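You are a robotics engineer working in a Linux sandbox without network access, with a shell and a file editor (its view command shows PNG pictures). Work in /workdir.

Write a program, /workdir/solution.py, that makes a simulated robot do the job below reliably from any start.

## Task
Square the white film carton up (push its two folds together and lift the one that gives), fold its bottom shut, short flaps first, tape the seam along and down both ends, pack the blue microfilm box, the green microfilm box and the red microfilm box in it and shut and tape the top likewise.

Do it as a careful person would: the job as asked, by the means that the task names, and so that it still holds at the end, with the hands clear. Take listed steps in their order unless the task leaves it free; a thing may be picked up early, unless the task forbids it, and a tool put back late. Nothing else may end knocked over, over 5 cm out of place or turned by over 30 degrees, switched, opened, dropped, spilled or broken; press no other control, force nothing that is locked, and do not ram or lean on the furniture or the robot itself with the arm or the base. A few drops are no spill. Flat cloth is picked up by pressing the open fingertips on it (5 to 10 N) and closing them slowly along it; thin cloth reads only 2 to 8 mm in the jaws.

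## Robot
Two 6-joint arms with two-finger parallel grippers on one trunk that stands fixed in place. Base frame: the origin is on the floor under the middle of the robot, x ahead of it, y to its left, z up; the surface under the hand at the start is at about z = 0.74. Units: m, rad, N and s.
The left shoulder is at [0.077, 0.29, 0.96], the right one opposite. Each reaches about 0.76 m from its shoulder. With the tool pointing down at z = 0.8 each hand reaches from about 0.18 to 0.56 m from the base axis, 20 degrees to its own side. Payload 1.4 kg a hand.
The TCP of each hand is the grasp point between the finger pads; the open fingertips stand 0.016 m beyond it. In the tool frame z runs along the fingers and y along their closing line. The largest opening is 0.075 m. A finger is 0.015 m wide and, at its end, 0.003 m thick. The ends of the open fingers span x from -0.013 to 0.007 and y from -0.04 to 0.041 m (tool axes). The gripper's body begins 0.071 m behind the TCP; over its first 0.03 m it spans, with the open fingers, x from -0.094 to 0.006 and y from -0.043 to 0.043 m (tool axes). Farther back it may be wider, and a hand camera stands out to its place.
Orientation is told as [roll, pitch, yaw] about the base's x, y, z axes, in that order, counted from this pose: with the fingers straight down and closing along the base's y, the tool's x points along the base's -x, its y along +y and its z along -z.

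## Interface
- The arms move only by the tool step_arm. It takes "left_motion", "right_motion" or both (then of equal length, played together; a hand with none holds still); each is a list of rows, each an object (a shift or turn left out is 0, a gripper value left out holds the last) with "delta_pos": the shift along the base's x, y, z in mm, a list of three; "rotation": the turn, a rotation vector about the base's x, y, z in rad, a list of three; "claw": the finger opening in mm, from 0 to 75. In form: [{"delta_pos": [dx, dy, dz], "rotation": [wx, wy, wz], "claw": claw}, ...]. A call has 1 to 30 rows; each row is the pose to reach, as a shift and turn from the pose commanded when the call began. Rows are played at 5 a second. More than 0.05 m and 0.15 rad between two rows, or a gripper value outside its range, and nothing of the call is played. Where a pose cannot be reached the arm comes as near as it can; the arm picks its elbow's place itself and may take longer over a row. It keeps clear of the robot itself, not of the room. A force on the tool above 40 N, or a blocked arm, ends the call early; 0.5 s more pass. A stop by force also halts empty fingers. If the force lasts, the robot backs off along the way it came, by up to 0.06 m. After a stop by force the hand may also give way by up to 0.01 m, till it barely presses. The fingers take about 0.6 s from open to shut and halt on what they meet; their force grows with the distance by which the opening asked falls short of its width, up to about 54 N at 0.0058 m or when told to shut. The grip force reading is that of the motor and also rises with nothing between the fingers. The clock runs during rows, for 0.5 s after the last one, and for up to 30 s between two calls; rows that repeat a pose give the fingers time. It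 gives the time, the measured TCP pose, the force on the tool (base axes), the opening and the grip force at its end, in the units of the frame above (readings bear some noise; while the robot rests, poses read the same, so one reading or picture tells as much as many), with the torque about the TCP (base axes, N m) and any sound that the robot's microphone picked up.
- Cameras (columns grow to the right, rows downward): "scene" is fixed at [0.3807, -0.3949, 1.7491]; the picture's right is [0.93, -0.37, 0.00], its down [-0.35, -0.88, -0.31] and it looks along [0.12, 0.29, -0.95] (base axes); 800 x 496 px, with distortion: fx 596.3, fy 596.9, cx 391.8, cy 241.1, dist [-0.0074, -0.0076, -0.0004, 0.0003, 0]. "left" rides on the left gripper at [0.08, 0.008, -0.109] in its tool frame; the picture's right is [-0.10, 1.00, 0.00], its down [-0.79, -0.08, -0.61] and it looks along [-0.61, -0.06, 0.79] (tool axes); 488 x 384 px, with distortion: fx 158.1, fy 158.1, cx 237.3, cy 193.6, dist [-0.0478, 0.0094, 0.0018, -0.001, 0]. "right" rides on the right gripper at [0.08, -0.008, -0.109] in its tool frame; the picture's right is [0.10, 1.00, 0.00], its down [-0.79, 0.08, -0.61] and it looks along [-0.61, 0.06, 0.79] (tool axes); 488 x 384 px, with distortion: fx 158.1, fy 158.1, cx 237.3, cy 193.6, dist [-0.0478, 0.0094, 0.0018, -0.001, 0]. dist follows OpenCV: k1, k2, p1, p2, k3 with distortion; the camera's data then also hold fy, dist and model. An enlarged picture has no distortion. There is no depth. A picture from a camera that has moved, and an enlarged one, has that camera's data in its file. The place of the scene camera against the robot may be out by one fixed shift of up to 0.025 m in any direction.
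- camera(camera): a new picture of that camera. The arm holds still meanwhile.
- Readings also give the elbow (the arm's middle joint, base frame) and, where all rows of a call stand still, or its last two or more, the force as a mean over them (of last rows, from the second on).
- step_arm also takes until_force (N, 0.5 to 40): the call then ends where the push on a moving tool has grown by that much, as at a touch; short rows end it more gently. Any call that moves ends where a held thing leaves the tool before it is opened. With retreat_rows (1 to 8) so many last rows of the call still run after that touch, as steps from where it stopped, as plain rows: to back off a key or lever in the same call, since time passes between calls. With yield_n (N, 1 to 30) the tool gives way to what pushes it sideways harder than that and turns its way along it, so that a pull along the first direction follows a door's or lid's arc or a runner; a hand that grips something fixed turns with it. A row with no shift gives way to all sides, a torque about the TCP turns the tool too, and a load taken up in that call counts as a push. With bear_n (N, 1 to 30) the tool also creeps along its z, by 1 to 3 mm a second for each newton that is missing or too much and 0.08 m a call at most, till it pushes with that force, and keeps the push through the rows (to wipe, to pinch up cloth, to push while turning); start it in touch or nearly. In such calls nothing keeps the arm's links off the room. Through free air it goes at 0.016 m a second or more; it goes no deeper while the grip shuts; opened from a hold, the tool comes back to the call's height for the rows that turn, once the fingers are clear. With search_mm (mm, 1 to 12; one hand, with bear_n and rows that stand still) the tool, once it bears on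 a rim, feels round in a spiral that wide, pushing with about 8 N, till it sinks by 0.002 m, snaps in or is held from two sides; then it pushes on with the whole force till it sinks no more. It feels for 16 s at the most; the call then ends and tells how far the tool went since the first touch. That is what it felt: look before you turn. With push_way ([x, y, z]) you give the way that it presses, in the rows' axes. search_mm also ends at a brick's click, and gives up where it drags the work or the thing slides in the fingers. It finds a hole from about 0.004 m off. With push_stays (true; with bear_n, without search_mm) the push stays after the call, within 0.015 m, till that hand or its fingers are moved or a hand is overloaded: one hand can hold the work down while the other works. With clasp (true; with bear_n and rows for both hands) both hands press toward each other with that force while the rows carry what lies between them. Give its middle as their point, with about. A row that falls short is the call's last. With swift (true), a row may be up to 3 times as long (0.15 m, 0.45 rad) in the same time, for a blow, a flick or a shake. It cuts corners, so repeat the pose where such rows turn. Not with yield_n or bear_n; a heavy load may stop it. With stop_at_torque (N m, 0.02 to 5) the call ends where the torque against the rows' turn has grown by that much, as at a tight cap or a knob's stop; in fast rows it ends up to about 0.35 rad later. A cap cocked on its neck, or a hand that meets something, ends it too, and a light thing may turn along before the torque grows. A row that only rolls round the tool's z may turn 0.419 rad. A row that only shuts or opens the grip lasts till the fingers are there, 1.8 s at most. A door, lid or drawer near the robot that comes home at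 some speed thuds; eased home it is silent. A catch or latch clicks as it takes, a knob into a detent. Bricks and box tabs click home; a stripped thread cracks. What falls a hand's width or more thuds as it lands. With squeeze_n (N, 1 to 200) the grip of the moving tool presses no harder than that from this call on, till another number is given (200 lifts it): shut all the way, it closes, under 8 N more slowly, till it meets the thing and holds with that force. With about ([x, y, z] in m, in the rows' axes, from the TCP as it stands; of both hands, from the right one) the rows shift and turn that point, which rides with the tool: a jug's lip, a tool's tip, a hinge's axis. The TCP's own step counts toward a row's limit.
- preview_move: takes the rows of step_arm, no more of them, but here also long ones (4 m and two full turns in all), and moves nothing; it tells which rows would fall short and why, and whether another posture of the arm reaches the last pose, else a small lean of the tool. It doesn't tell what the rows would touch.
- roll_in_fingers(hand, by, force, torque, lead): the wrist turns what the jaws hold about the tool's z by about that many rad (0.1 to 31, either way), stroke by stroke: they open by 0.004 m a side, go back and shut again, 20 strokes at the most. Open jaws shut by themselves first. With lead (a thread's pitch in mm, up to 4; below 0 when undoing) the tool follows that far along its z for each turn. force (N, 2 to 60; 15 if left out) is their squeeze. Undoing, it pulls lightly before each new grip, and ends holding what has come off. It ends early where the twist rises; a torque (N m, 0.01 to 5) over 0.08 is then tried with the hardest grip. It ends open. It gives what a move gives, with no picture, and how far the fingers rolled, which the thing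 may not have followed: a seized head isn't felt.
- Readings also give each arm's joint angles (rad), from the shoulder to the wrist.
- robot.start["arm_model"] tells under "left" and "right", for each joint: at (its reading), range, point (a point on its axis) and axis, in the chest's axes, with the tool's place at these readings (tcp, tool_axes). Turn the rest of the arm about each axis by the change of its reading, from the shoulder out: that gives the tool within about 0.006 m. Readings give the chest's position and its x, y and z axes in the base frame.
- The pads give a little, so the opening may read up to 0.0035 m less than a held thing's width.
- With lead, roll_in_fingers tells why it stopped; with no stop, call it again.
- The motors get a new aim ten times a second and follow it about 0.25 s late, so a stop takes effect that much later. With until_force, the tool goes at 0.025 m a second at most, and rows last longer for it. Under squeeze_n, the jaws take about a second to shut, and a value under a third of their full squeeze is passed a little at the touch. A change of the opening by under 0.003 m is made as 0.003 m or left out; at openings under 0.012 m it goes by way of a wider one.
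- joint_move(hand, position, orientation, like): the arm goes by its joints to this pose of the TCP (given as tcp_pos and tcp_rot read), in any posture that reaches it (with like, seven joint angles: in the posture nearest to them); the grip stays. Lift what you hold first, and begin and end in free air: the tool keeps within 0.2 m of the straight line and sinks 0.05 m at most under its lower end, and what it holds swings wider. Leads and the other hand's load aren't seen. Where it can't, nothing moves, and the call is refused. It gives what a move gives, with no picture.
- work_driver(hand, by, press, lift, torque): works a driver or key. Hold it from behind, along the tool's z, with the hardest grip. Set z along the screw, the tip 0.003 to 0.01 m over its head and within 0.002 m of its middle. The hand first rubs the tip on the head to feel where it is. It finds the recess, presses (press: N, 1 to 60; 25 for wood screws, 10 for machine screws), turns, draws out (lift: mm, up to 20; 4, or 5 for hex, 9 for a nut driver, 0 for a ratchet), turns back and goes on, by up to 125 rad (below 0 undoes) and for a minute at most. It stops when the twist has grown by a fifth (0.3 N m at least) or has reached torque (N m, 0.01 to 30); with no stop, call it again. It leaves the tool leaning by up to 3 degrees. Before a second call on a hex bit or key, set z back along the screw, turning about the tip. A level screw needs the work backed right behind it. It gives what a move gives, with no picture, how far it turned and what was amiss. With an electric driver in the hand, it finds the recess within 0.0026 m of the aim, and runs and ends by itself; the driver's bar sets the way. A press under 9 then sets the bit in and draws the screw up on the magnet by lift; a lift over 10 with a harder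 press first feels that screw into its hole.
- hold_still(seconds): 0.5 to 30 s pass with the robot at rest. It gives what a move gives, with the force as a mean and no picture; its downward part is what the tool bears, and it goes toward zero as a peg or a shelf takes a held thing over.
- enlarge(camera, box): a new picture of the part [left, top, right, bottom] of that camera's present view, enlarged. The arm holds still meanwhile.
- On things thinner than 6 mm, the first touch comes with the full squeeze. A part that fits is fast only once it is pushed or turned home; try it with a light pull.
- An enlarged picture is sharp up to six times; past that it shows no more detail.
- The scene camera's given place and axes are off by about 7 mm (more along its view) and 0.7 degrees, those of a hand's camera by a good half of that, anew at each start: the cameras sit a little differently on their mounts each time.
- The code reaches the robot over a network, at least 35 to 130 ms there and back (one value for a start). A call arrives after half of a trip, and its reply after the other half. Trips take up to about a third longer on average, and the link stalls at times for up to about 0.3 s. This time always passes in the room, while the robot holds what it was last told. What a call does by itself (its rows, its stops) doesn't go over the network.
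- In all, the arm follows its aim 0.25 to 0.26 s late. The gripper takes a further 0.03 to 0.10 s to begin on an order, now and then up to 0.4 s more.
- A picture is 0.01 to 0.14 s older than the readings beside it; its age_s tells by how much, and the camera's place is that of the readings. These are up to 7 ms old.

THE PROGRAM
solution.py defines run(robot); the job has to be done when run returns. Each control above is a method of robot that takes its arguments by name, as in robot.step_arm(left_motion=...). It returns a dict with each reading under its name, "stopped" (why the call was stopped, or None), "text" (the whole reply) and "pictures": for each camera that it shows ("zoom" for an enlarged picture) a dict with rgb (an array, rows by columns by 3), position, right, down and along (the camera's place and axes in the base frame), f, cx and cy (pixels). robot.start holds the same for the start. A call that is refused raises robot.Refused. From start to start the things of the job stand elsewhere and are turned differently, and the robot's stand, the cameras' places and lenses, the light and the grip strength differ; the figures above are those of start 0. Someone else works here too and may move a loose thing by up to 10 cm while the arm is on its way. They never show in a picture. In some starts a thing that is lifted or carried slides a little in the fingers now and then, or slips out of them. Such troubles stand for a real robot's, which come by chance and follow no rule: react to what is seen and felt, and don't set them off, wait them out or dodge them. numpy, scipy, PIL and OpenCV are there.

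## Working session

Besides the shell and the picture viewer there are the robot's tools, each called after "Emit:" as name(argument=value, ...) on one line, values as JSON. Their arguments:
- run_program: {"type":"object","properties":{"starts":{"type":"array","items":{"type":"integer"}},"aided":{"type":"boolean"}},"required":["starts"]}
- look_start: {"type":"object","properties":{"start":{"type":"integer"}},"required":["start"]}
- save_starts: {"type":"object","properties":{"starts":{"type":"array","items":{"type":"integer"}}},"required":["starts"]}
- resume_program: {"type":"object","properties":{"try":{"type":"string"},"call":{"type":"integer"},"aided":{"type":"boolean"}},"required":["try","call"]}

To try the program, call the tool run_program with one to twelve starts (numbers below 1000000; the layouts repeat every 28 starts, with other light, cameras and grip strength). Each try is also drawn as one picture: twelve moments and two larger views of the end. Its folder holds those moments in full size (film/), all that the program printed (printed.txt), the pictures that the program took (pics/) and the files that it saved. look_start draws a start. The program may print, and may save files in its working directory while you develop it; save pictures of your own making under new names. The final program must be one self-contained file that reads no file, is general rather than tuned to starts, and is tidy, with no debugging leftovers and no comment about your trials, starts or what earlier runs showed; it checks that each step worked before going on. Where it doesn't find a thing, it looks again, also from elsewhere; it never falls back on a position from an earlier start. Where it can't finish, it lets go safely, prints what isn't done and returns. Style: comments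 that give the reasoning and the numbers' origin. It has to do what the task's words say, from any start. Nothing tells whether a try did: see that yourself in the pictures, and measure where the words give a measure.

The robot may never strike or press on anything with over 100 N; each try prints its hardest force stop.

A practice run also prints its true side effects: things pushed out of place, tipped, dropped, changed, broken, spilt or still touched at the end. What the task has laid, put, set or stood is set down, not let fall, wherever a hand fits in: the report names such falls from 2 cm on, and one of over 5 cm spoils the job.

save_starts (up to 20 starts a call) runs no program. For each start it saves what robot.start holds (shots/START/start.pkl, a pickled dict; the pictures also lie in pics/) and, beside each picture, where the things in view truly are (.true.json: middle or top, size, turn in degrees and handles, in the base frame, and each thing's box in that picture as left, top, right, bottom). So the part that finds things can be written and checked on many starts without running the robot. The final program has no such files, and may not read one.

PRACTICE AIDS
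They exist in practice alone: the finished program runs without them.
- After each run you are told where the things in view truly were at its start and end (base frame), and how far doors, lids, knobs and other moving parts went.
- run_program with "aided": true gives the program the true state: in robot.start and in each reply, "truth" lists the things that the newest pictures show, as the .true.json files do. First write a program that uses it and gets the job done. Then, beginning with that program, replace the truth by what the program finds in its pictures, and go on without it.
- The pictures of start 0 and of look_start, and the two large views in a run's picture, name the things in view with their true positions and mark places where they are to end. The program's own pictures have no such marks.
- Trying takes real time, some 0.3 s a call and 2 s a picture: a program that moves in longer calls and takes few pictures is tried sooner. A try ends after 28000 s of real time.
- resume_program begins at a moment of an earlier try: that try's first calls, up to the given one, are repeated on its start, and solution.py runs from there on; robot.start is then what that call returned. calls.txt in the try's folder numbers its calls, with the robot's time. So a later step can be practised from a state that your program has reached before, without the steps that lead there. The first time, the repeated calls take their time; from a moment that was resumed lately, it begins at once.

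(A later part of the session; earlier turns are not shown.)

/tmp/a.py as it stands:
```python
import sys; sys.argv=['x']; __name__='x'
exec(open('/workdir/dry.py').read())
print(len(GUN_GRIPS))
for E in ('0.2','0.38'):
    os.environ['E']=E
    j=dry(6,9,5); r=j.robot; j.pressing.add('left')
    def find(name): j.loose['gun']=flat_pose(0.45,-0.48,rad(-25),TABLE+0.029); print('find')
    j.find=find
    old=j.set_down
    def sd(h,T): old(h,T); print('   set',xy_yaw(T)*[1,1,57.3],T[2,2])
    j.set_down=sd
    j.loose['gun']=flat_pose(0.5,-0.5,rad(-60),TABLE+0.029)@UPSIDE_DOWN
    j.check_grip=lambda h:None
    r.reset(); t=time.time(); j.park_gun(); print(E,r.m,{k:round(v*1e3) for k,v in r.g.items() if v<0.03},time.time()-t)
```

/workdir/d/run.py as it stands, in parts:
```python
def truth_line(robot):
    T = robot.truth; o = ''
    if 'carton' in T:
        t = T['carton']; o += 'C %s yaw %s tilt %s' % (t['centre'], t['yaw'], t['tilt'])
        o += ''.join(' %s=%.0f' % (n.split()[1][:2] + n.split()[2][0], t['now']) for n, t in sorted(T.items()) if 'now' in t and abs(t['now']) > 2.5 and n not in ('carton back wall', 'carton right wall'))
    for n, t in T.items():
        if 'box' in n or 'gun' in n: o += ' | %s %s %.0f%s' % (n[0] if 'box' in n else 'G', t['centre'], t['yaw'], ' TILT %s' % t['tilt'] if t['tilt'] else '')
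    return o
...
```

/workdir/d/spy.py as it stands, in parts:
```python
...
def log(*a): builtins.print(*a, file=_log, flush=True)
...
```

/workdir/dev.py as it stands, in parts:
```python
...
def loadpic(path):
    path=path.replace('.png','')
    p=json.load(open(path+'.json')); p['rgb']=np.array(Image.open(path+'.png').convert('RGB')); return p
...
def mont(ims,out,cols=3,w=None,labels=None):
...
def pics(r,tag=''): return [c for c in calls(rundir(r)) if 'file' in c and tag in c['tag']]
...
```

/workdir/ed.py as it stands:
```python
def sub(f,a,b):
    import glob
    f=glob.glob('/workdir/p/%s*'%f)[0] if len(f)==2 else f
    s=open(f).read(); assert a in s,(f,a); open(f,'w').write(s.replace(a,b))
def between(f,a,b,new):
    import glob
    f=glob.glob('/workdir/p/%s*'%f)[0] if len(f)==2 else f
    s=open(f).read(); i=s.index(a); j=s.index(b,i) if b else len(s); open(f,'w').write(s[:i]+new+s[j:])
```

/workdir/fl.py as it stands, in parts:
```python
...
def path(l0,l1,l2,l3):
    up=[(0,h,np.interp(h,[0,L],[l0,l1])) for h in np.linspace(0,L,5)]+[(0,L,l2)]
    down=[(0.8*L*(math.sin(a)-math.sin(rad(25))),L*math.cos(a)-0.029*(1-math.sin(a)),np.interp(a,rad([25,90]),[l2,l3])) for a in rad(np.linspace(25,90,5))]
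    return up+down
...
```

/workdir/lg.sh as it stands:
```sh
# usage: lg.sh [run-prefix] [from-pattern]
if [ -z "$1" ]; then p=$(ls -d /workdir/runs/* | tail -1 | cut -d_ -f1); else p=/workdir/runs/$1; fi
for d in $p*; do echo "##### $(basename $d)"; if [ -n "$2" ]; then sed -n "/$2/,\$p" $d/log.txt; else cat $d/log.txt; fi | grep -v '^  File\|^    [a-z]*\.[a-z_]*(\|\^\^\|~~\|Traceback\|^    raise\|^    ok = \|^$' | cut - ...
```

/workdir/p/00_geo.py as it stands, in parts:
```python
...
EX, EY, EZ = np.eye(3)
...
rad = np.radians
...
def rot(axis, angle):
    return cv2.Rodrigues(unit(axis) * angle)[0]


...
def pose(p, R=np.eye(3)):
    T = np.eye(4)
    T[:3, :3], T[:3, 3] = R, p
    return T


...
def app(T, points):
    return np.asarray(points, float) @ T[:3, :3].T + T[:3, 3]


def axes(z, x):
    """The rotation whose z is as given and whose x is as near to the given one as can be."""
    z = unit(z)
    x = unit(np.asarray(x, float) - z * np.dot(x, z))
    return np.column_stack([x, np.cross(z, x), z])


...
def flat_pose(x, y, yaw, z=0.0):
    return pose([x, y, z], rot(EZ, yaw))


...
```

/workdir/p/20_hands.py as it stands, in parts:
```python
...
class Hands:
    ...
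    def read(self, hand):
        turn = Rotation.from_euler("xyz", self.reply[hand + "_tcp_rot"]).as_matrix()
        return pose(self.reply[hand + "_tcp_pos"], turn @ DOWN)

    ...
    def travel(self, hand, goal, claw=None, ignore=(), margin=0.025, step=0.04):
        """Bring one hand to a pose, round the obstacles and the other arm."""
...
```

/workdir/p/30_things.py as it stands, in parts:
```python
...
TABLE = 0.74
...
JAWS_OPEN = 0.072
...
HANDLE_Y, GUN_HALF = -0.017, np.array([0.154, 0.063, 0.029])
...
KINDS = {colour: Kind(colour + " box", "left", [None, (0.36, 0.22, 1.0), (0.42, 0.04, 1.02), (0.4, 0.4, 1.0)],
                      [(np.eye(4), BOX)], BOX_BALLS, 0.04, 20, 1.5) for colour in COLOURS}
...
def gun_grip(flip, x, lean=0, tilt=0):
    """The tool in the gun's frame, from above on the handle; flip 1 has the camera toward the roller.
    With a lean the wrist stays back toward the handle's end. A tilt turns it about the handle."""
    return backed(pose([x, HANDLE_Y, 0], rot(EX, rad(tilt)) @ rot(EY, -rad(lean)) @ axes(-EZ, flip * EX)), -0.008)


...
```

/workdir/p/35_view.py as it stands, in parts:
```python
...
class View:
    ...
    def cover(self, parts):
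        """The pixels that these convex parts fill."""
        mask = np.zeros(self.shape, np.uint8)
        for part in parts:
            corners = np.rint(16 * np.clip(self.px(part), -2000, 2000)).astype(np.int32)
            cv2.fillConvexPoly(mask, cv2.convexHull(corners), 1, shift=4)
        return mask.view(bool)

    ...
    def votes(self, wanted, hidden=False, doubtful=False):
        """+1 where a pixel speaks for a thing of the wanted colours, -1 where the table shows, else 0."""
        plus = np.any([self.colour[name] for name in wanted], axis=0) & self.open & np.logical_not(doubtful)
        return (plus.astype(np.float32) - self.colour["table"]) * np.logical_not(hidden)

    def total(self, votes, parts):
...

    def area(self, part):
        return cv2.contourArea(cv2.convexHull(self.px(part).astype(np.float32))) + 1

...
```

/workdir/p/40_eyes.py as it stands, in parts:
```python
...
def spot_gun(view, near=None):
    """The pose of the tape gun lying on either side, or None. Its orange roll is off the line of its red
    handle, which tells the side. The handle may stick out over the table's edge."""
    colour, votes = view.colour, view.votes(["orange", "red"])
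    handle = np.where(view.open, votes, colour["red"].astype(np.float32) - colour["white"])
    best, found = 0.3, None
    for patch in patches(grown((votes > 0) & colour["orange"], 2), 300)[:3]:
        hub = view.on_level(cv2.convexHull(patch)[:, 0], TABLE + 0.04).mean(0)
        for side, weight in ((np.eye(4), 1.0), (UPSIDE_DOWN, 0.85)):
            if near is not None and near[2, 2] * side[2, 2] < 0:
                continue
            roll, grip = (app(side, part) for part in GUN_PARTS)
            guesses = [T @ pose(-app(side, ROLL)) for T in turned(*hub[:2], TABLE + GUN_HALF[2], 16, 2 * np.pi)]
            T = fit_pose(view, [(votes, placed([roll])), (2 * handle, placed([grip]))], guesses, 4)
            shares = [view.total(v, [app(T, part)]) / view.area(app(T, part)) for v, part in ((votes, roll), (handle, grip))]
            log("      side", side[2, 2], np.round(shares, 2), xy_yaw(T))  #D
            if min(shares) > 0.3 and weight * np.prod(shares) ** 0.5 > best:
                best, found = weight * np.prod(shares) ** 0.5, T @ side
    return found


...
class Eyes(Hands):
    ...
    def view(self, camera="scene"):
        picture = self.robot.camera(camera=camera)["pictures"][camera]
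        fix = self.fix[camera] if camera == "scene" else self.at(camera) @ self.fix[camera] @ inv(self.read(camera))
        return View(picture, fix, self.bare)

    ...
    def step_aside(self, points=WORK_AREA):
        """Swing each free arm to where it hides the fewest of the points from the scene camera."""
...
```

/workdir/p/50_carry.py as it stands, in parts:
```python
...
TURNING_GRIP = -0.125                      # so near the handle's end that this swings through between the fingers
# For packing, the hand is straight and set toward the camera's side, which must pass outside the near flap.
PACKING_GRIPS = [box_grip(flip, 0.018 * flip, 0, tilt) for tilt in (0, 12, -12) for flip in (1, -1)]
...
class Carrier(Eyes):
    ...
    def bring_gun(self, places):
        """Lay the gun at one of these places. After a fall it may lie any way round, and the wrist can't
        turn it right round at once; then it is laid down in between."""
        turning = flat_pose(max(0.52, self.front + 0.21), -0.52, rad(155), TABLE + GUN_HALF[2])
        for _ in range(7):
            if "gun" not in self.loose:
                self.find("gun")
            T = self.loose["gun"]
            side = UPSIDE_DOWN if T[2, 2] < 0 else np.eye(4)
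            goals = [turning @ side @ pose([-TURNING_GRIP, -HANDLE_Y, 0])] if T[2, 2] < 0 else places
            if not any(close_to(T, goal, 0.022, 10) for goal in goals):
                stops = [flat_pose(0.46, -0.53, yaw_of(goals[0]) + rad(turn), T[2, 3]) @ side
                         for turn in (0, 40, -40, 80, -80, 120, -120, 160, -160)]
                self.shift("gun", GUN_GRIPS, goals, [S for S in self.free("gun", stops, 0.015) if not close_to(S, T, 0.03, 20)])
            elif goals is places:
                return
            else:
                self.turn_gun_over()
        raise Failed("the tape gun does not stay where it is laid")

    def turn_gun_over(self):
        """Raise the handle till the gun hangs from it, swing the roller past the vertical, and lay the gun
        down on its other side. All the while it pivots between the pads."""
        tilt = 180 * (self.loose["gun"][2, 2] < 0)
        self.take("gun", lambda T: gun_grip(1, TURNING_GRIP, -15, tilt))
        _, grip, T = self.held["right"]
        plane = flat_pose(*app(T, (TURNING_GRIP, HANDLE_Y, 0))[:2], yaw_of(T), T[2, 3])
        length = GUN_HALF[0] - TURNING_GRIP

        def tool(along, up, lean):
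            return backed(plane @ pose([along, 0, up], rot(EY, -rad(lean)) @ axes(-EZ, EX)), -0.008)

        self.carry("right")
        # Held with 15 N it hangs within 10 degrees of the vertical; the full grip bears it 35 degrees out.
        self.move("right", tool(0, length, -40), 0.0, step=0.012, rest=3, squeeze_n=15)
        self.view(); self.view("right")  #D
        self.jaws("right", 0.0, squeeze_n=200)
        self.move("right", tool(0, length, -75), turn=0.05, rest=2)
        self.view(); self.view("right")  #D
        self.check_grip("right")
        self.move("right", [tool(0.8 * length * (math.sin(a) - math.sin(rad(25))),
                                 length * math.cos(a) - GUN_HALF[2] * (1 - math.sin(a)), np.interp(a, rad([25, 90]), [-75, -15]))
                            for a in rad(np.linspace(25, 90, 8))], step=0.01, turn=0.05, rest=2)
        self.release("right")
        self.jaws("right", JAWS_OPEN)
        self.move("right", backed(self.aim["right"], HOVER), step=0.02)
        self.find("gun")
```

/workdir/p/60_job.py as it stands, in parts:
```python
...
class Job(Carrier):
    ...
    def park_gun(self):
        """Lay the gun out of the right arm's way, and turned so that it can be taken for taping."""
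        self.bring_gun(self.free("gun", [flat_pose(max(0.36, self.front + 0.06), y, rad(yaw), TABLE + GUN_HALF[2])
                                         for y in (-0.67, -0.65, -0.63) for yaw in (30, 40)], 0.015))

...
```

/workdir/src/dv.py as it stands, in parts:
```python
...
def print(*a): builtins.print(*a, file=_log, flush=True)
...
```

```bash
cd /workdir && cat > /tmp/e.py <<'EOF'
import sys; sys.path.insert(0,'/workdir')
from ed import *
sub('50','''        turning = flat_pose(max(0.52, self.front + 0.21), -0.52, rad(155), TABLE + GUN_HALF[2])
''','')
sub('50','''[turning @ side @ pose([-TURNING_GRIP, -HANDLE_Y, 0])]''','''[TURNING_PLACE @ side @ pose([-TURNING_GRIP, -HANDLE_Y, 0])]''')
sub('50','''# For packing, the hand''','''TURNING_PLACE = flat_pose(0.55, -0.49, rad(155), TABLE + GUN_HALF[2])      # of that grip; the best for the arm's joints
# For packing, the hand''')
sub('50','gun_grip(1, TURNING_GRIP, -15, tilt)','gun_grip(1, TURNING_GRIP, -22, tilt)')
EOF
python3 /tmp/e.py; OMP_NUM_THREADS=1 python3 /tmp/a.py; cat > /tmp/pre.txt <<'EOF'
robot.tag='flip'
try:
    job.bring_gun([TURNING_PLACE @ pose([-TURNING_GRIP, -HANDLE_Y, 0])]); log(truth_line(robot))
    try: job.turn_gun_over()
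    except Failed as e: log('FAILED', e)
    job.view(); log(truth_line(robot)); log('believed', job.loose.get('gun'))
    for place in KINDS['gun'].lookouts[1:]:
        job.travel('right', pose(place, rot(EZ, -rad(20)) @ rot(EY, -rad(15)) @ axes(-EZ, EY)), JAWS_OPEN); log(spot_gun(job.view('right')))
    job.park_gun(); job.view(); log(truth_line(robot))
except Exception: log(traceback.format_exc())
EOF
OPT="$(python3 -c "print({'first':99,'pre':open('/tmp/pre.txt').read()})")" RES="088_start114 6" python3 mk.py
```

```text
334
   set [   0.46    -0.53  -125.009] -1.0
   set [  0.444  -0.422 155.011] -1.0
find
   set [ 0.36  -0.67  30.002] 1.0
0.2 {'left': (99, None), 'right': (7, 4)} {'r:gun': 22, 'r:carton': 14} 2.2534940242767334
   set [   0.46    -0.53  -125.009] -1.0
   set [  0.444  -0.422 155.011] -1.0
find
   set [ 0.44  -0.65  30.002] 1.0
0.38 {'left': (99, None), 'right': (7, 4)} {'r:gun': 22, 'r:carton': 11} 2.2310397624969482
resume 088_start114 call 226 taping the bottom 543.3 543.3
```

Emit:
resume_program(try="088_start114", call=226, aided=true)

```text
start 114: the program ran to its end; ended at 648 s after 60 calls; force stops 0; side effects: film carton back bottom is still touched; film carton front bottom is still touched; picture: runs/090_start114/film.png
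truly, at the start (base frame, m): white film carton middle [0.469, -0.175, 0.742], turned -50.0 degrees; blue microfilm box middle [0.391, 0.169, 0.789], turned -16.0 degrees; white film carton inside top [0.429, -0.209, 0.828], turned -50.0 degrees; green microfilm box middle [0.416, 0.07, 0.789], turned 129.0 degrees; red microfilm box middle [0.543, 0.171, 0.789], turned -76.0 degrees; white film carton left bottom flap middle [0.372, -0.212, 0.749], turned to 0.0 degrees (shut 90.0, open 0.0); white film carton left wall middle [0.446, -0.149, 0.749], turned to 2.0 degrees (shut 90.0, open 0.0); white film carton front bottom flap middle [0.391, -0.241, 0.742], turned to 0.0 degrees (shut 90.0, open 0.0); white film carton left top flap middle [0.52, -0.085, 0.749], turned to 0.0 degrees (shut 90.0, open 0.0); white film carton front top flap middle [0.546, -0.11, 0.742], turned to 0.0 degrees (shut 90.0, open 0.0); white film carton back bottom flap middle [0.501, -0.37, 0.752], turned to 0.0 degrees (shut 90.0, open 0.0); white film carton back wall middle [0.579, -0.305, 0.752], turned to 178.0 degrees (shut 90.0, open 0.0)
truly, at the end (base frame, m): white film carton middle [0.352, -0.161, 0.884], turned -91.0 degrees; blue microfilm box middle [0.426, 0.349, 0.789], turned -91.0 degrees; white film carton inside top [0.439, -0.162, 0.936], turned -91.0 degrees; green microfilm box middle [0.509, 0.346, 0.789], turned 89.0 degrees; red microfilm box middle [0.341, 0.349, 0.789], turned -91.0 degrees; white film carton left bottom flap middle [0.44, -0.085, 0.938], turned to 90.0 degrees (shut 90.0, open 0.0); white film carton left wall middle [0.441, -0.041, 0.884], turned to 89.3 degrees (shut 90.0, open 0.0); white film carton front bottom flap middle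 [0.396, -0.162, 0.942], turned to 90.3 degrees (shut 90.0, open 0.0); white film carton back bottom flap middle [0.483, -0.165, 0.942], turned to 90.3 degrees (shut 90.0, open 0.0); white film carton back wall middle [0.526, -0.165, 0.884], turned to 90.7 degrees (shut 90.0, open 0.0); white film carton left top flap middle [0.441, -0.041, 0.786], turned to 0.0 degrees (shut 90.0, open 0.0); white film carton right bottom flap middle [0.439, -0.242, 0.938], turned to 90.0 degrees (shut 90.0, open 0.0); white film carton front top flap middle [0.352, -0.161, 0.783], turned to -0.2 degrees (shut 90.0, open 0.0); white film carton back top flap middle [0.523, -0.165, 0.783], turned to 4.4 degrees (shut 90.0, open 0.0); white film carton right wall middle [0.438, -0.285, 0.884], turned to 89.3 degrees (shut 90.0, open 0.0); red tape gun middle [0.361, -0.674, 0.769], turned 29.0 degrees
truly, parts that move: white film carton left bottom flap turns from 90 (shut) to 0 (open) degrees: 0 at the start, 0 to 100 on the way, 90 at the end; white film carton left wall turns from 90 (shut) to 0 (open) degrees: 2 at the start, 2 to 134.3 on the way, 89.3 at the end; white film carton front bottom flap turns from 90 (shut) to 0 (open) degrees: 0 at the start, -1.5 to 90.3 on the way, 90.3 at the end; white film carton left top flap turns from 90 (shut) to 0 (open) degrees: 0 at the start, 0 to 0 on the way, 0 at the end; white film carton front top flap turns from 90 (shut) to 0 (open) degrees: 0 at the start, -1.6 to 1.7 on the way, -0.2 at the end; white film carton back bottom flap turns from 90 (shut) to 0 (open) degrees: 0 at the start, -13.9 to 90.3 on the way, 90.3 at the end; white film carton back wall turns from 90 (shut) to 0 (open) degrees: 178 at the start, 45.7 to 178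 on the way, 90.7 at the end; white film carton back top flap turns from 90 (shut) to 0 (open) degrees: 0 at the start, 0 to 4.5 on the way, 4.4 at the end
ok t=648
```

```bash
cd /workdir && sh lg.sh 090 | sed 's/C \[.*| b.*| G/G/' | cut -c1-200; cat > /tmp/b.py <<'EOF'
exec(open('/workdir/dev.py').read())
C=pics(sys.argv[1])
for i,c in enumerate(C):
    t=c['truth'].get('red tape gun',{}); print(i,os.path.basename(c['file']),'%.0f'%c['t'],t.get('centre'),t.get('yaw'),t.get('tilt'))
I=[int(a) for a in sys.argv[2:]] or range(len(C))
mont([loadpic(C[i]['file'])['rgb'] for i in I],'a.jpg',4,w=400,labels=list(I))
EOF
python3 /tmp/b.py 090
```

```text
##### 090_start114
      side 1.0 [0.49 0.92] [ 0.35  -0.678  0.535]
    take gun [ 0.36  -0.67   0.524] [ 0.35  -0.678  0.535]
    width 0.0218
      side 1.0 [0.19 0.96] [ 0.422 -0.446  2.712]
    set gun [ 0.43  -0.453  2.705] False
      side 1.0 [0.93 0.91] [ 0.421 -0.445  2.712]
      side -1.0 [0.91 0.19] [ 0.42  -0.445  3.029]
      side 1.0 [0.04 0.31] [ 0.807 -0.165  1.571]
      side -1.0 [0.04 0.34] [ 0.804 -0.169  1.973]
      side 1.0 [0.04 0.32] [ 0.798 -0.167  1.651]
      side -1.0 [0.04 0.34] [ 0.804 -0.166  1.923]
G [0.418, -0.451, 0.769] 154
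      side 1.0 [0.   0.92] [ 0.424 -0.447  2.706]
    take gun [ 0.421 -0.445  2.712] False
      side 1.0 [0.93 0.92] [ 0.42  -0.444  2.702]
      side -1.0 [0.89 0.21] [ 0.419 -0.444  3.002]
      side 1.0 [0.04 0.31] [ 0.8   -0.166  1.621]
      side -1.0 [0.04 0.34] [ 0.804 -0.166  1.923]
      side 1.0 [0.04 0.31] [ 0.799 -0.167  1.631]
      side -1.0 [0.04 0.34] [ 0.801 -0.168  1.973]
      side 1.0 [0.   0.94] [ 0.424 -0.445  2.686]
    take gun [ 0.42  -0.444  2.702] False
      side 1.0 [0.92 0.9 ] [ 0.42  -0.445  2.722]
      side -1.0 [0.9  0.19] [ 0.42  -0.445  3.014]
      side 1.0 [0.04 0.31] [ 0.8   -0.169  1.631]
      side -1.0 [0.04 0.34] [ 0.803 -0.168  1.963]
      side 1.0 [0.04 0.32] [ 0.798 -0.167  1.651]
      side -1.0 [0.04 0.34] [ 0.808 -0.166  1.893]
      side 1.0 [0.   0.91] [ 0.424 -0.446  2.696]
    take gun [ 0.42  -0.445  2.722] False
      side 1.0 [0.93 0.92] [ 0.42  -0.444  2.702]
      side -1.0 [0.91 0.18] [ 0.419 -0.446  3.029]
      side 1.0 [0.04 0.31] [ 0.798 -0.168  1.641]
      side -1.0 [0.04 0.34] [ 0.801 -0.168  1.963]
      side 1.0 [0.04 0.31] [ 0.797 -0.166  1.641]
      side -1.0 [0.04 0.34] [ 0.801 -0.167  1.963]
      side 1.0 [0.   0.92] [ 0.424 -0.446  2.706]
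    take gun [ 0.42  -0.444  2.702] False
      side 1.0 [0.92 0.9 ] [ 0.42  -0.446  2.722]
      side -1.0 [0.92 0.17] [ 0.419 -0.446  3.034]
      side 1.0 [0.04 0.31] [ 0.798 -0.168  1.641]
      side -1.0 [0.04 0.34] [ 0.802 -0.169  1.963]
      side 1.0 [0.04 0.32] [ 0.798 -0.167  1.651]
      side -1.0 [0.04 0.34] [ 0.808 -0.166  1.893]
      side 1.0 [0.   0.92] [ 0.423 -0.447  2.709]
    take gun [ 0.42  -0.446  2.722] False
      side 1.0 [0.93 0.91] [ 0.421 -0.445  2.712]
      side -1.0 [0.91 0.18] [ 0.419 -0.445  3.029]
      side 1.0 [0.04 0.31] [ 0.805 -0.166  1.581]
      side -1.0 [0.04 0.34] [ 0.807 -0.166  1.883]
      side 1.0 [0.04 0.31] [ 0.801 -0.165  1.611]
      side -1.0 [0.04 0.34] [ 0.804 -0.167  1.906]
      side 1.0 [0.   0.93] [ 0.424 -0.447  2.709]
    take gun [ 0.421 -0.445  2.712] False
FAILED the tape gun could not be gripped
G [0.418, -0.451, 0.769] 154
believed None
      side 1.0 [0.98 0.97] [ 0.417 -0.448  2.716]
      side -1.0 [0.96 0.09] [ 0.418 -0.45   3.029]
      side 1.0 [0.98 0.97] [ 0.418 -0.448  2.709]
      side -1.0 [0.96 0.09] [ 0.417 -0.45   3.032]
[[-0.908 -0.419  0.     0.418]
 [ 0.419 -0.908  0.    -0.448]
 [ 0.     0.     1.     0.769]
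 [ 0.     0.     0.     1.   ]]
      side 1.0 [0.02 0.  ] [ 0.362 -0.409 -1.098]
      side -1.0 [0.   0.06] [ 0.294 -0.366  2.289]
None
      side 1.0 [0.89 0.79] [ 0.416 -0.446  2.704]
      side -1.0 [0.82 0.14] [ 0.412 -0.444  3.014]
[[-0.906 -0.423  0.     0.416]
 [ 0.423 -0.906  0.    -0.446]
 [ 0.     0.     1.     0.769]
 [ 0.     0.     0.     1.   ]]
None
      side 1.0 [0.93 0.91] [ 0.421 -0.445  2.712]
      side -1.0 [0.91 0.18] [ 0.419 -0.445  3.029]
      side 1.0 [0.04 0.3 ] [ 0.807 -0.166  1.571]
      side -1.0 [0.04 0.34] [ 0.804 -0.166  1.923]
      side 1.0 [0.04 0.31] [ 0.797 -0.166  1.641]
      side -1.0 [0.04 0.34] [ 0.801 -0.167  1.963]
      side 1.0 [0.31 0.93] [ 0.422 -0.446  2.707]
    take gun [ 0.421 -0.445  2.712] [ 0.422 -0.446  2.707]
    width 0.0218
      side 1.0 [0.28 0.95] [ 0.365 -0.671  0.525]
    set gun [ 0.36  -0.67   0.524] False
      side 1.0 [0.69 0.  ] [ 0.362 -0.654  0.153]
      side -1.0 [0.69 0.  ] [ 0.362 -0.652  0.545]
      side 1.0 [0.04 0.31] [ 0.8   -0.169  1.631]
      side -1.0 [0.04 0.34] [ 0.803 -0.168  1.963]
      side 1.0 [0.04 0.32] [ 0.798 -0.167  1.651]
      side -1.0 [0.04 0.34] [ 0.808 -0.166  1.893]
      side 1.0 [0.93 0.66] [ 0.367 -0.67   0.535]
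      side -1.0 [0.92 0.68] [ 0.369 -0.67   0.975]
G [0.361, -0.674, 0.769] 29
0 272_right.png 548 [0.346, -0.682, 0.769] 29.0 0
1 281_right.png 564 [0.418, -0.451, 0.769] 154.0 0
2 283_scene.png 568 [0.418, -0.451, 0.769] 154.0 0
3 285_right.png 572 [0.418, -0.451, 0.769] 154.0 0
4 287_scene.png 576 [0.418, -0.451, 0.769] 154.0 0
5 289_right.png 580 [0.418, -0.451, 0.769] 154.0 0
6 291_scene.png 584 [0.418, -0.451, 0.769] 154.0 0
7 293_right.png 588 [0.418, -0.451, 0.769] 154.0 0
8 295_scene.png 592 [0.418, -0.451, 0.769] 154.0 0
9 297_right.png 596 [0.418, -0.451, 0.769] 154.0 0
10 299_scene.png 600 [0.418, -0.451, 0.769] 154.0 0
11 301_right.png 604 [0.418, -0.451, 0.769] 154.0 0
12 303_scene.png 608 [0.418, -0.451, 0.769] 154.0 0
13 305_right.png 612 [0.418, -0.451, 0.769] 154.0 0
14 306_scene.png 612 [0.418, -0.451, 0.769] 154.0 0
15 308_right.png 616 [0.418, -0.451, 0.769] 154.0 0
16 310_right.png 618 [0.418, -0.451, 0.769] 154.0 0
17 312_right.png 622 [0.418, -0.451, 0.769] 154.0 0
18 314_right.png 624 [0.418, -0.451, 0.769] 154.0 0
19 315_scene.png 624 [0.418, -0.451, 0.769] 154.0 0
20 317_right.png 629 [0.418, -0.451, 0.769] 154.0 0
21 326_right.png 644 [0.361, -0.674, 0.769] 29.0 0
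22 327_scene.png 644 [0.361, -0.674, 0.769] 29.0 0
23 329_right.png 648 [0.361, -0.674, 0.769] 29.0 0
24 330_scene.png 648 [0.361, -0.674, 0.769] 29.0 0
```

View /workdir/v/a.jpg

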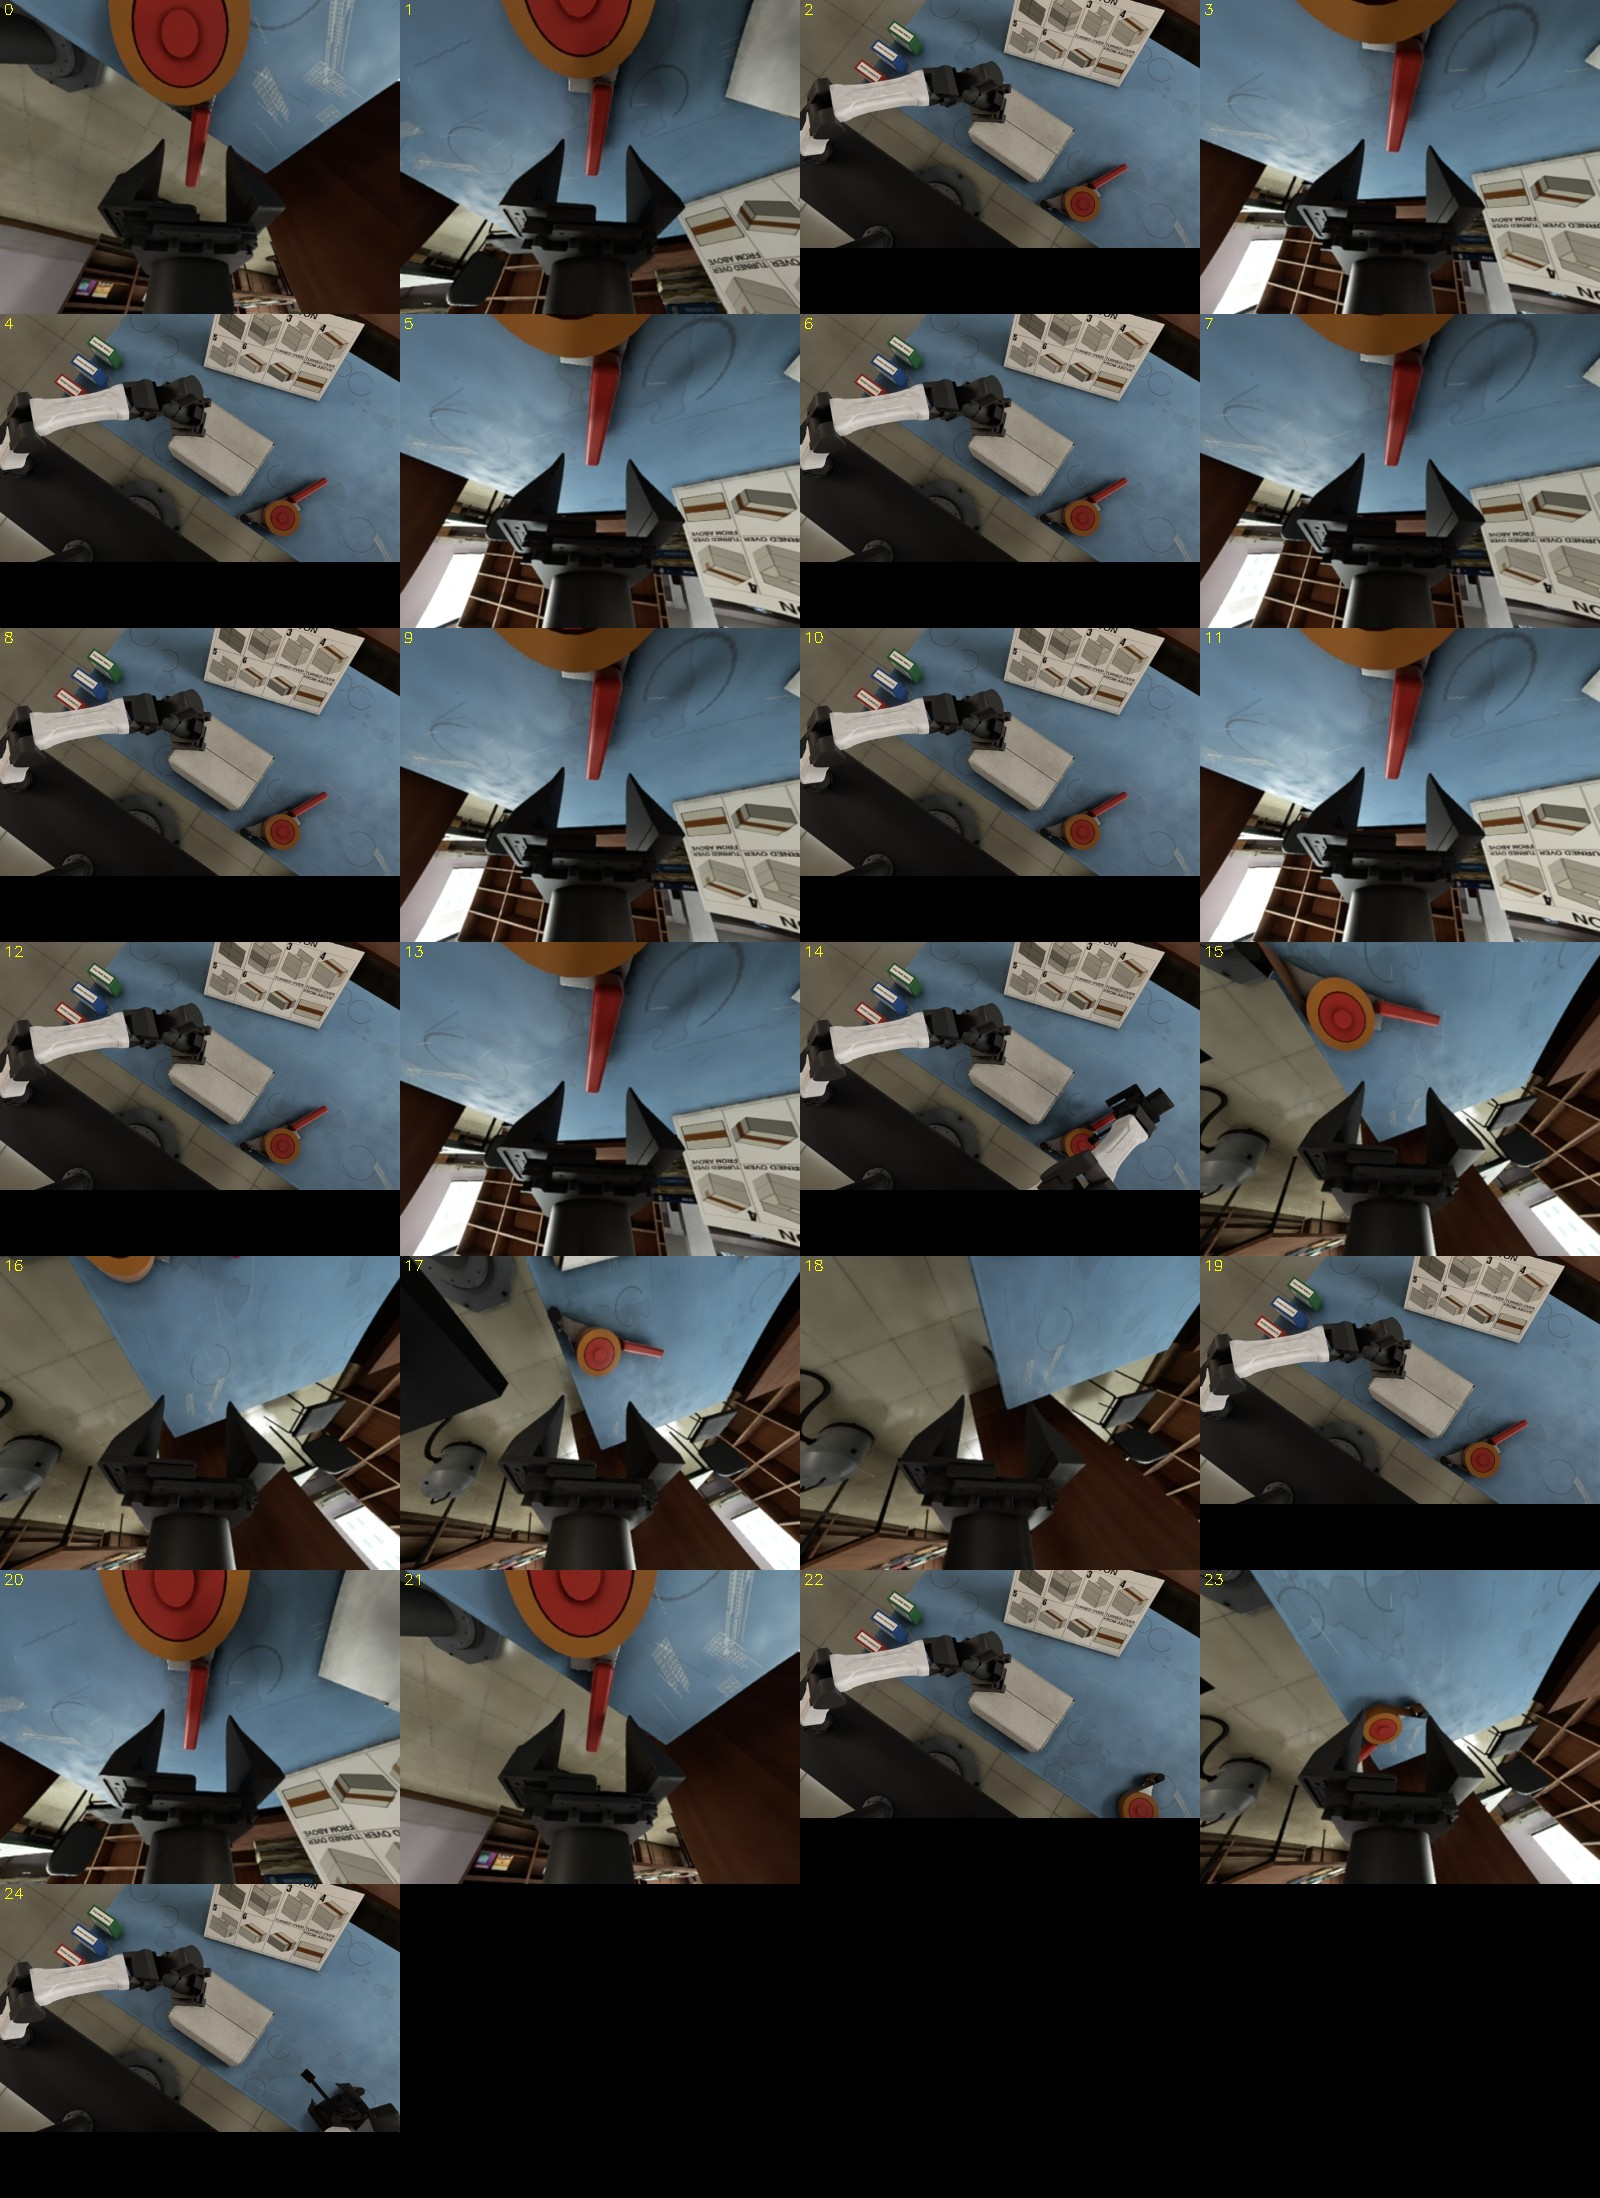

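```bash
cd /workdir && cat > /tmp/e.py <<'EOF'
import sys; sys.path.insert(0,'/workdir')
from ed import *
sub('40','''shares = [view.total(v, [app(T, part)]) / view.area(app(T, part)) for v, part in ((votes, roll), (handle, grip))]''',
'''shares = [view.share(v, app(T, part)) for v, part in ((votes, roll), (handle, grip))]''')
sub('35','''    def area(self, part):''','''    def share(self, votes, part):
        """The mean vote over as much of a part as is in the picture."""
        inside = self.cover([part])
        return votes[inside].sum() / max(inside.sum(), 100)

    def area(self, part):''')
EOF
python3 /tmp/e.py; cat > /tmp/pre.txt <<'EOF'
robot.tag='flip'
try:
    job.bring_gun([TURNING_PLACE @ pose([-TURNING_GRIP, -HANDLE_Y, 0])]); log(truth_line(robot))
    try: job.turn_gun_over()
    except Failed as e: log('FAILED', e)
    job.step_aside(); job.view(); log(truth_line(robot)); log('believed', job.loose.get('gun'))
    robot.enlarge(camera='scene', box=[450,280,750,496])
    job.travel('right', pose((0.42,-0.5,0.96), rot(EZ, -rad(20)) @ rot(EY, -rad(15)) @ axes(-EZ, EY)), JAWS_OPEN); log(spot_gun(job.view('right')))
except Exception: log(traceback.format_exc())
EOF
OPT="$(python3 -c "print({'first':99,'pre':open('/tmp/pre.txt').read()})")" RES="088_start114 6" python3 mk.py
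```

```text
resume 088_start114 call 226 taping the bottom 543.3 543.3
```

Emit:
resume_program(try="088_start114", call=226, aided=true)

```text
start 114: the program ran to its end; ended at 622 s after 46 calls; force stops 0; side effects: film carton back bottom is still touched; film carton front bottom is still touched; picture: runs/091_start114/film.png
truly, at the start (base frame, m): white film carton middle [0.469, -0.175, 0.742], turned -50.0 degrees; blue microfilm box middle [0.391, 0.169, 0.789], turned -16.0 degrees; white film carton inside top [0.429, -0.209, 0.828], turned -50.0 degrees; green microfilm box middle [0.416, 0.07, 0.789], turned 129.0 degrees; red microfilm box middle [0.543, 0.171, 0.789], turned -76.0 degrees; white film carton left bottom flap middle [0.372, -0.212, 0.749], turned to 0.0 degrees (shut 90.0, open 0.0); white film carton left wall middle [0.446, -0.149, 0.749], turned to 2.0 degrees (shut 90.0, open 0.0); white film carton front bottom flap middle [0.391, -0.241, 0.742], turned to 0.0 degrees (shut 90.0, open 0.0); white film carton left top flap middle [0.52, -0.085, 0.749], turned to 0.0 degrees (shut 90.0, open 0.0); white film carton front top flap middle [0.546, -0.11, 0.742], turned to 0.0 degrees (shut 90.0, open 0.0); white film carton back bottom flap middle [0.501, -0.37, 0.752], turned to 0.0 degrees (shut 90.0, open 0.0); white film carton back wall middle [0.579, -0.305, 0.752], turned to 178.0 degrees (shut 90.0, open 0.0)
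truly, at the end (base frame, m): white film carton middle [0.352, -0.161, 0.884], turned -91.0 degrees; blue microfilm box middle [0.426, 0.349, 0.789], turned -91.0 degrees; white film carton inside top [0.439, -0.162, 0.936], turned -91.0 degrees; green microfilm box middle [0.509, 0.346, 0.789], turned 89.0 degrees; red microfilm box middle [0.341, 0.349, 0.789], turned -91.0 degrees; white film carton left bottom flap middle [0.44, -0.085, 0.938], turned to 90.0 degrees (shut 90.0, open 0.0); white film carton left wall middle [0.441, -0.041, 0.884], turned to 89.3 degrees (shut 90.0, open 0.0); white film carton front bottom flap middle [0.396, -0.162, 0.942], turned to 90.3 degrees (shut 90.0, open 0.0); white film carton back bottom flap middle [0.483, -0.165, 0.942], turned to 90.3 degrees (shut 90.0, open 0.0); white film carton back wall middle [0.526, -0.165, 0.884], turned to 90.7 degrees (shut 90.0, open 0.0); white film carton left top flap middle [0.441, -0.041, 0.786], turned to 0.0 degrees (shut 90.0, open 0.0); white film carton right bottom flap middle [0.439, -0.242, 0.938], turned to 90.0 degrees (shut 90.0, open 0.0); white film carton front top flap middle [0.352, -0.161, 0.783], turned to -0.2 degrees (shut 90.0, open 0.0); white film carton right wall middle [0.438, -0.285, 0.884], turned to 89.3 degrees (shut 90.0, open 0.0); red tape gun middle [0.553, -0.504, 0.767], turned -27.0 degrees; leaflet middle [0.827, -0.124, 0.873], turned -73.0 degrees
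truly, parts that move: white film carton left bottom flap turns from 90 (shut) to 0 (open) degrees: 0 at the start, 0 to 90 on the way, 90 at the end; white film carton left wall turns from 90 (shut) to 0 (open) degrees: 2 at the start, 2 to 89.3 on the way, 89.3 at the end; white film carton front bottom flap turns from 90 (shut) to 0 (open) degrees: 0 at the start, 0 to 90.3 on the way, 90.3 at the end; white film carton left top flap turns from 90 (shut) to 0 (open) degrees: 0 at the start, 0 to 0 on the way, 0 at the end; white film carton front top flap turns from 90 (shut) to 0 (open) degrees: 0 at the start, -0.2 to 0.3 on the way, -0.2 at the end; white film carton back bottom flap turns from 90 (shut) to 0 (open) degrees: 0 at the start, 0 to 90.3 on the way, 90.3 at the end; white film carton back wall turns from 90 (shut) to 0 (open) degrees: 178 at the start, 90.7 to 178 on the way, 90.7 at the end; white film carton right bottom flap turns from 90 (shut) to 0 (open) degrees: 90 at the start, 90 to 90 on the way, 90 at the end
ok t=622
```

```bash
cd /workdir && sh lg.sh 091 | sed 's/C \[.*| b.*| G/G/' | grep -v "side.*\[0.0" | cut -c1-200; python3 /tmp/b.py 091
```

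```text
##### 091_start114
      side 1.0 [0.98 0.86] [ 0.349 -0.679  0.525]
    take gun [ 0.36  -0.67   0.524] [ 0.349 -0.679  0.525]
    width 0.0218
      side 1.0 [0.98 0.91] [ 0.418 -0.446  2.699]
    set gun [ 0.43  -0.453  2.705] [ 0.418 -0.446  2.699]
G [0.416, -0.452, 0.769] 154
      side 1.0 [0.   0.84] [ 0.412 -0.442  2.709]
    take gun [ 0.43  -0.453  2.705] False
      side 1.0 [0.9  0.86] [ 0.417 -0.445  2.696]
      side -1.0 [0.89 0.16] [ 0.416 -0.446  3.022]
      side 1.0 [0.92 0.89] [ 0.421 -0.446  2.689]
    take gun [ 0.417 -0.445  2.696] [ 0.421 -0.446  2.689]
    width 0.0218
      side 1.0 [0.24 0.4 ] [ 0.562 -0.502 -0.778]
      side -1.0 [0.26 0.84] [ 0.56  -0.501 -0.453]
      side 1.0 [0.14 0.47] [ 0.564 -0.507 -0.755]
      side -1.0 [0.17 0.91] [ 0.555 -0.505 -0.483]
      side 1.0 [0.76 0.  ] [ 0.591 -0.489 -1.813]
      side -1.0 [0.75 0.  ] [ 0.592 -0.489 -1.421]
FAILED the tape gun is not to be seen
G [0.553, -0.504, 0.767] -27 TILT 175
believed None
      side 1.0 [-0.03  0.58] [ 0.565 -0.498 -0.693]
      side -1.0 [0.13 0.9 ] [ 0.556 -0.503 -0.483]
None
0 272_right.png 548 [0.346, -0.682, 0.769] 29.0 0
1 281_right.png 564 [0.416, -0.452, 0.769] 154.0 0
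2 283_right.png 566 [0.416, -0.452, 0.769] 154.0 0
3 286_scene.png 570 [0.416, -0.452, 0.769] 154.0 0
4 288_right.png 574 [0.416, -0.452, 0.769] 154.0 0
5 294_scene.png 586 [0.506, -0.497, 0.898] 149.0 80
6 295_right.png 586 [0.506, -0.497, 0.898] 149.0 80
7 298_scene.png 592 [0.568, -0.528, 0.889] -25.0 111
8 299_right.png 592 [0.568, -0.528, 0.889] -25.0 111
9 305_scene.png 607 [0.553, -0.51, 0.767] -26.0 175
10 307_right.png 612 [0.553, -0.507, 0.767] -26.0 175
11 309_right.png 614 [0.553, -0.506, 0.767] -26.0 175
12 311_right.png 617 [0.552, -0.507, 0.767] -26.0 176
13 313_right.png 619 [0.553, -0.504, 0.767] -27.0 175
14 314_scene.png 619 [0.553, -0.504, 0.767] -27.0 175
15 315_zoom.png 619 [0.553, -0.505, 0.767] -27.0 176
16 317_right.png 622 [0.553, -0.505, 0.767] -27.0 176
```

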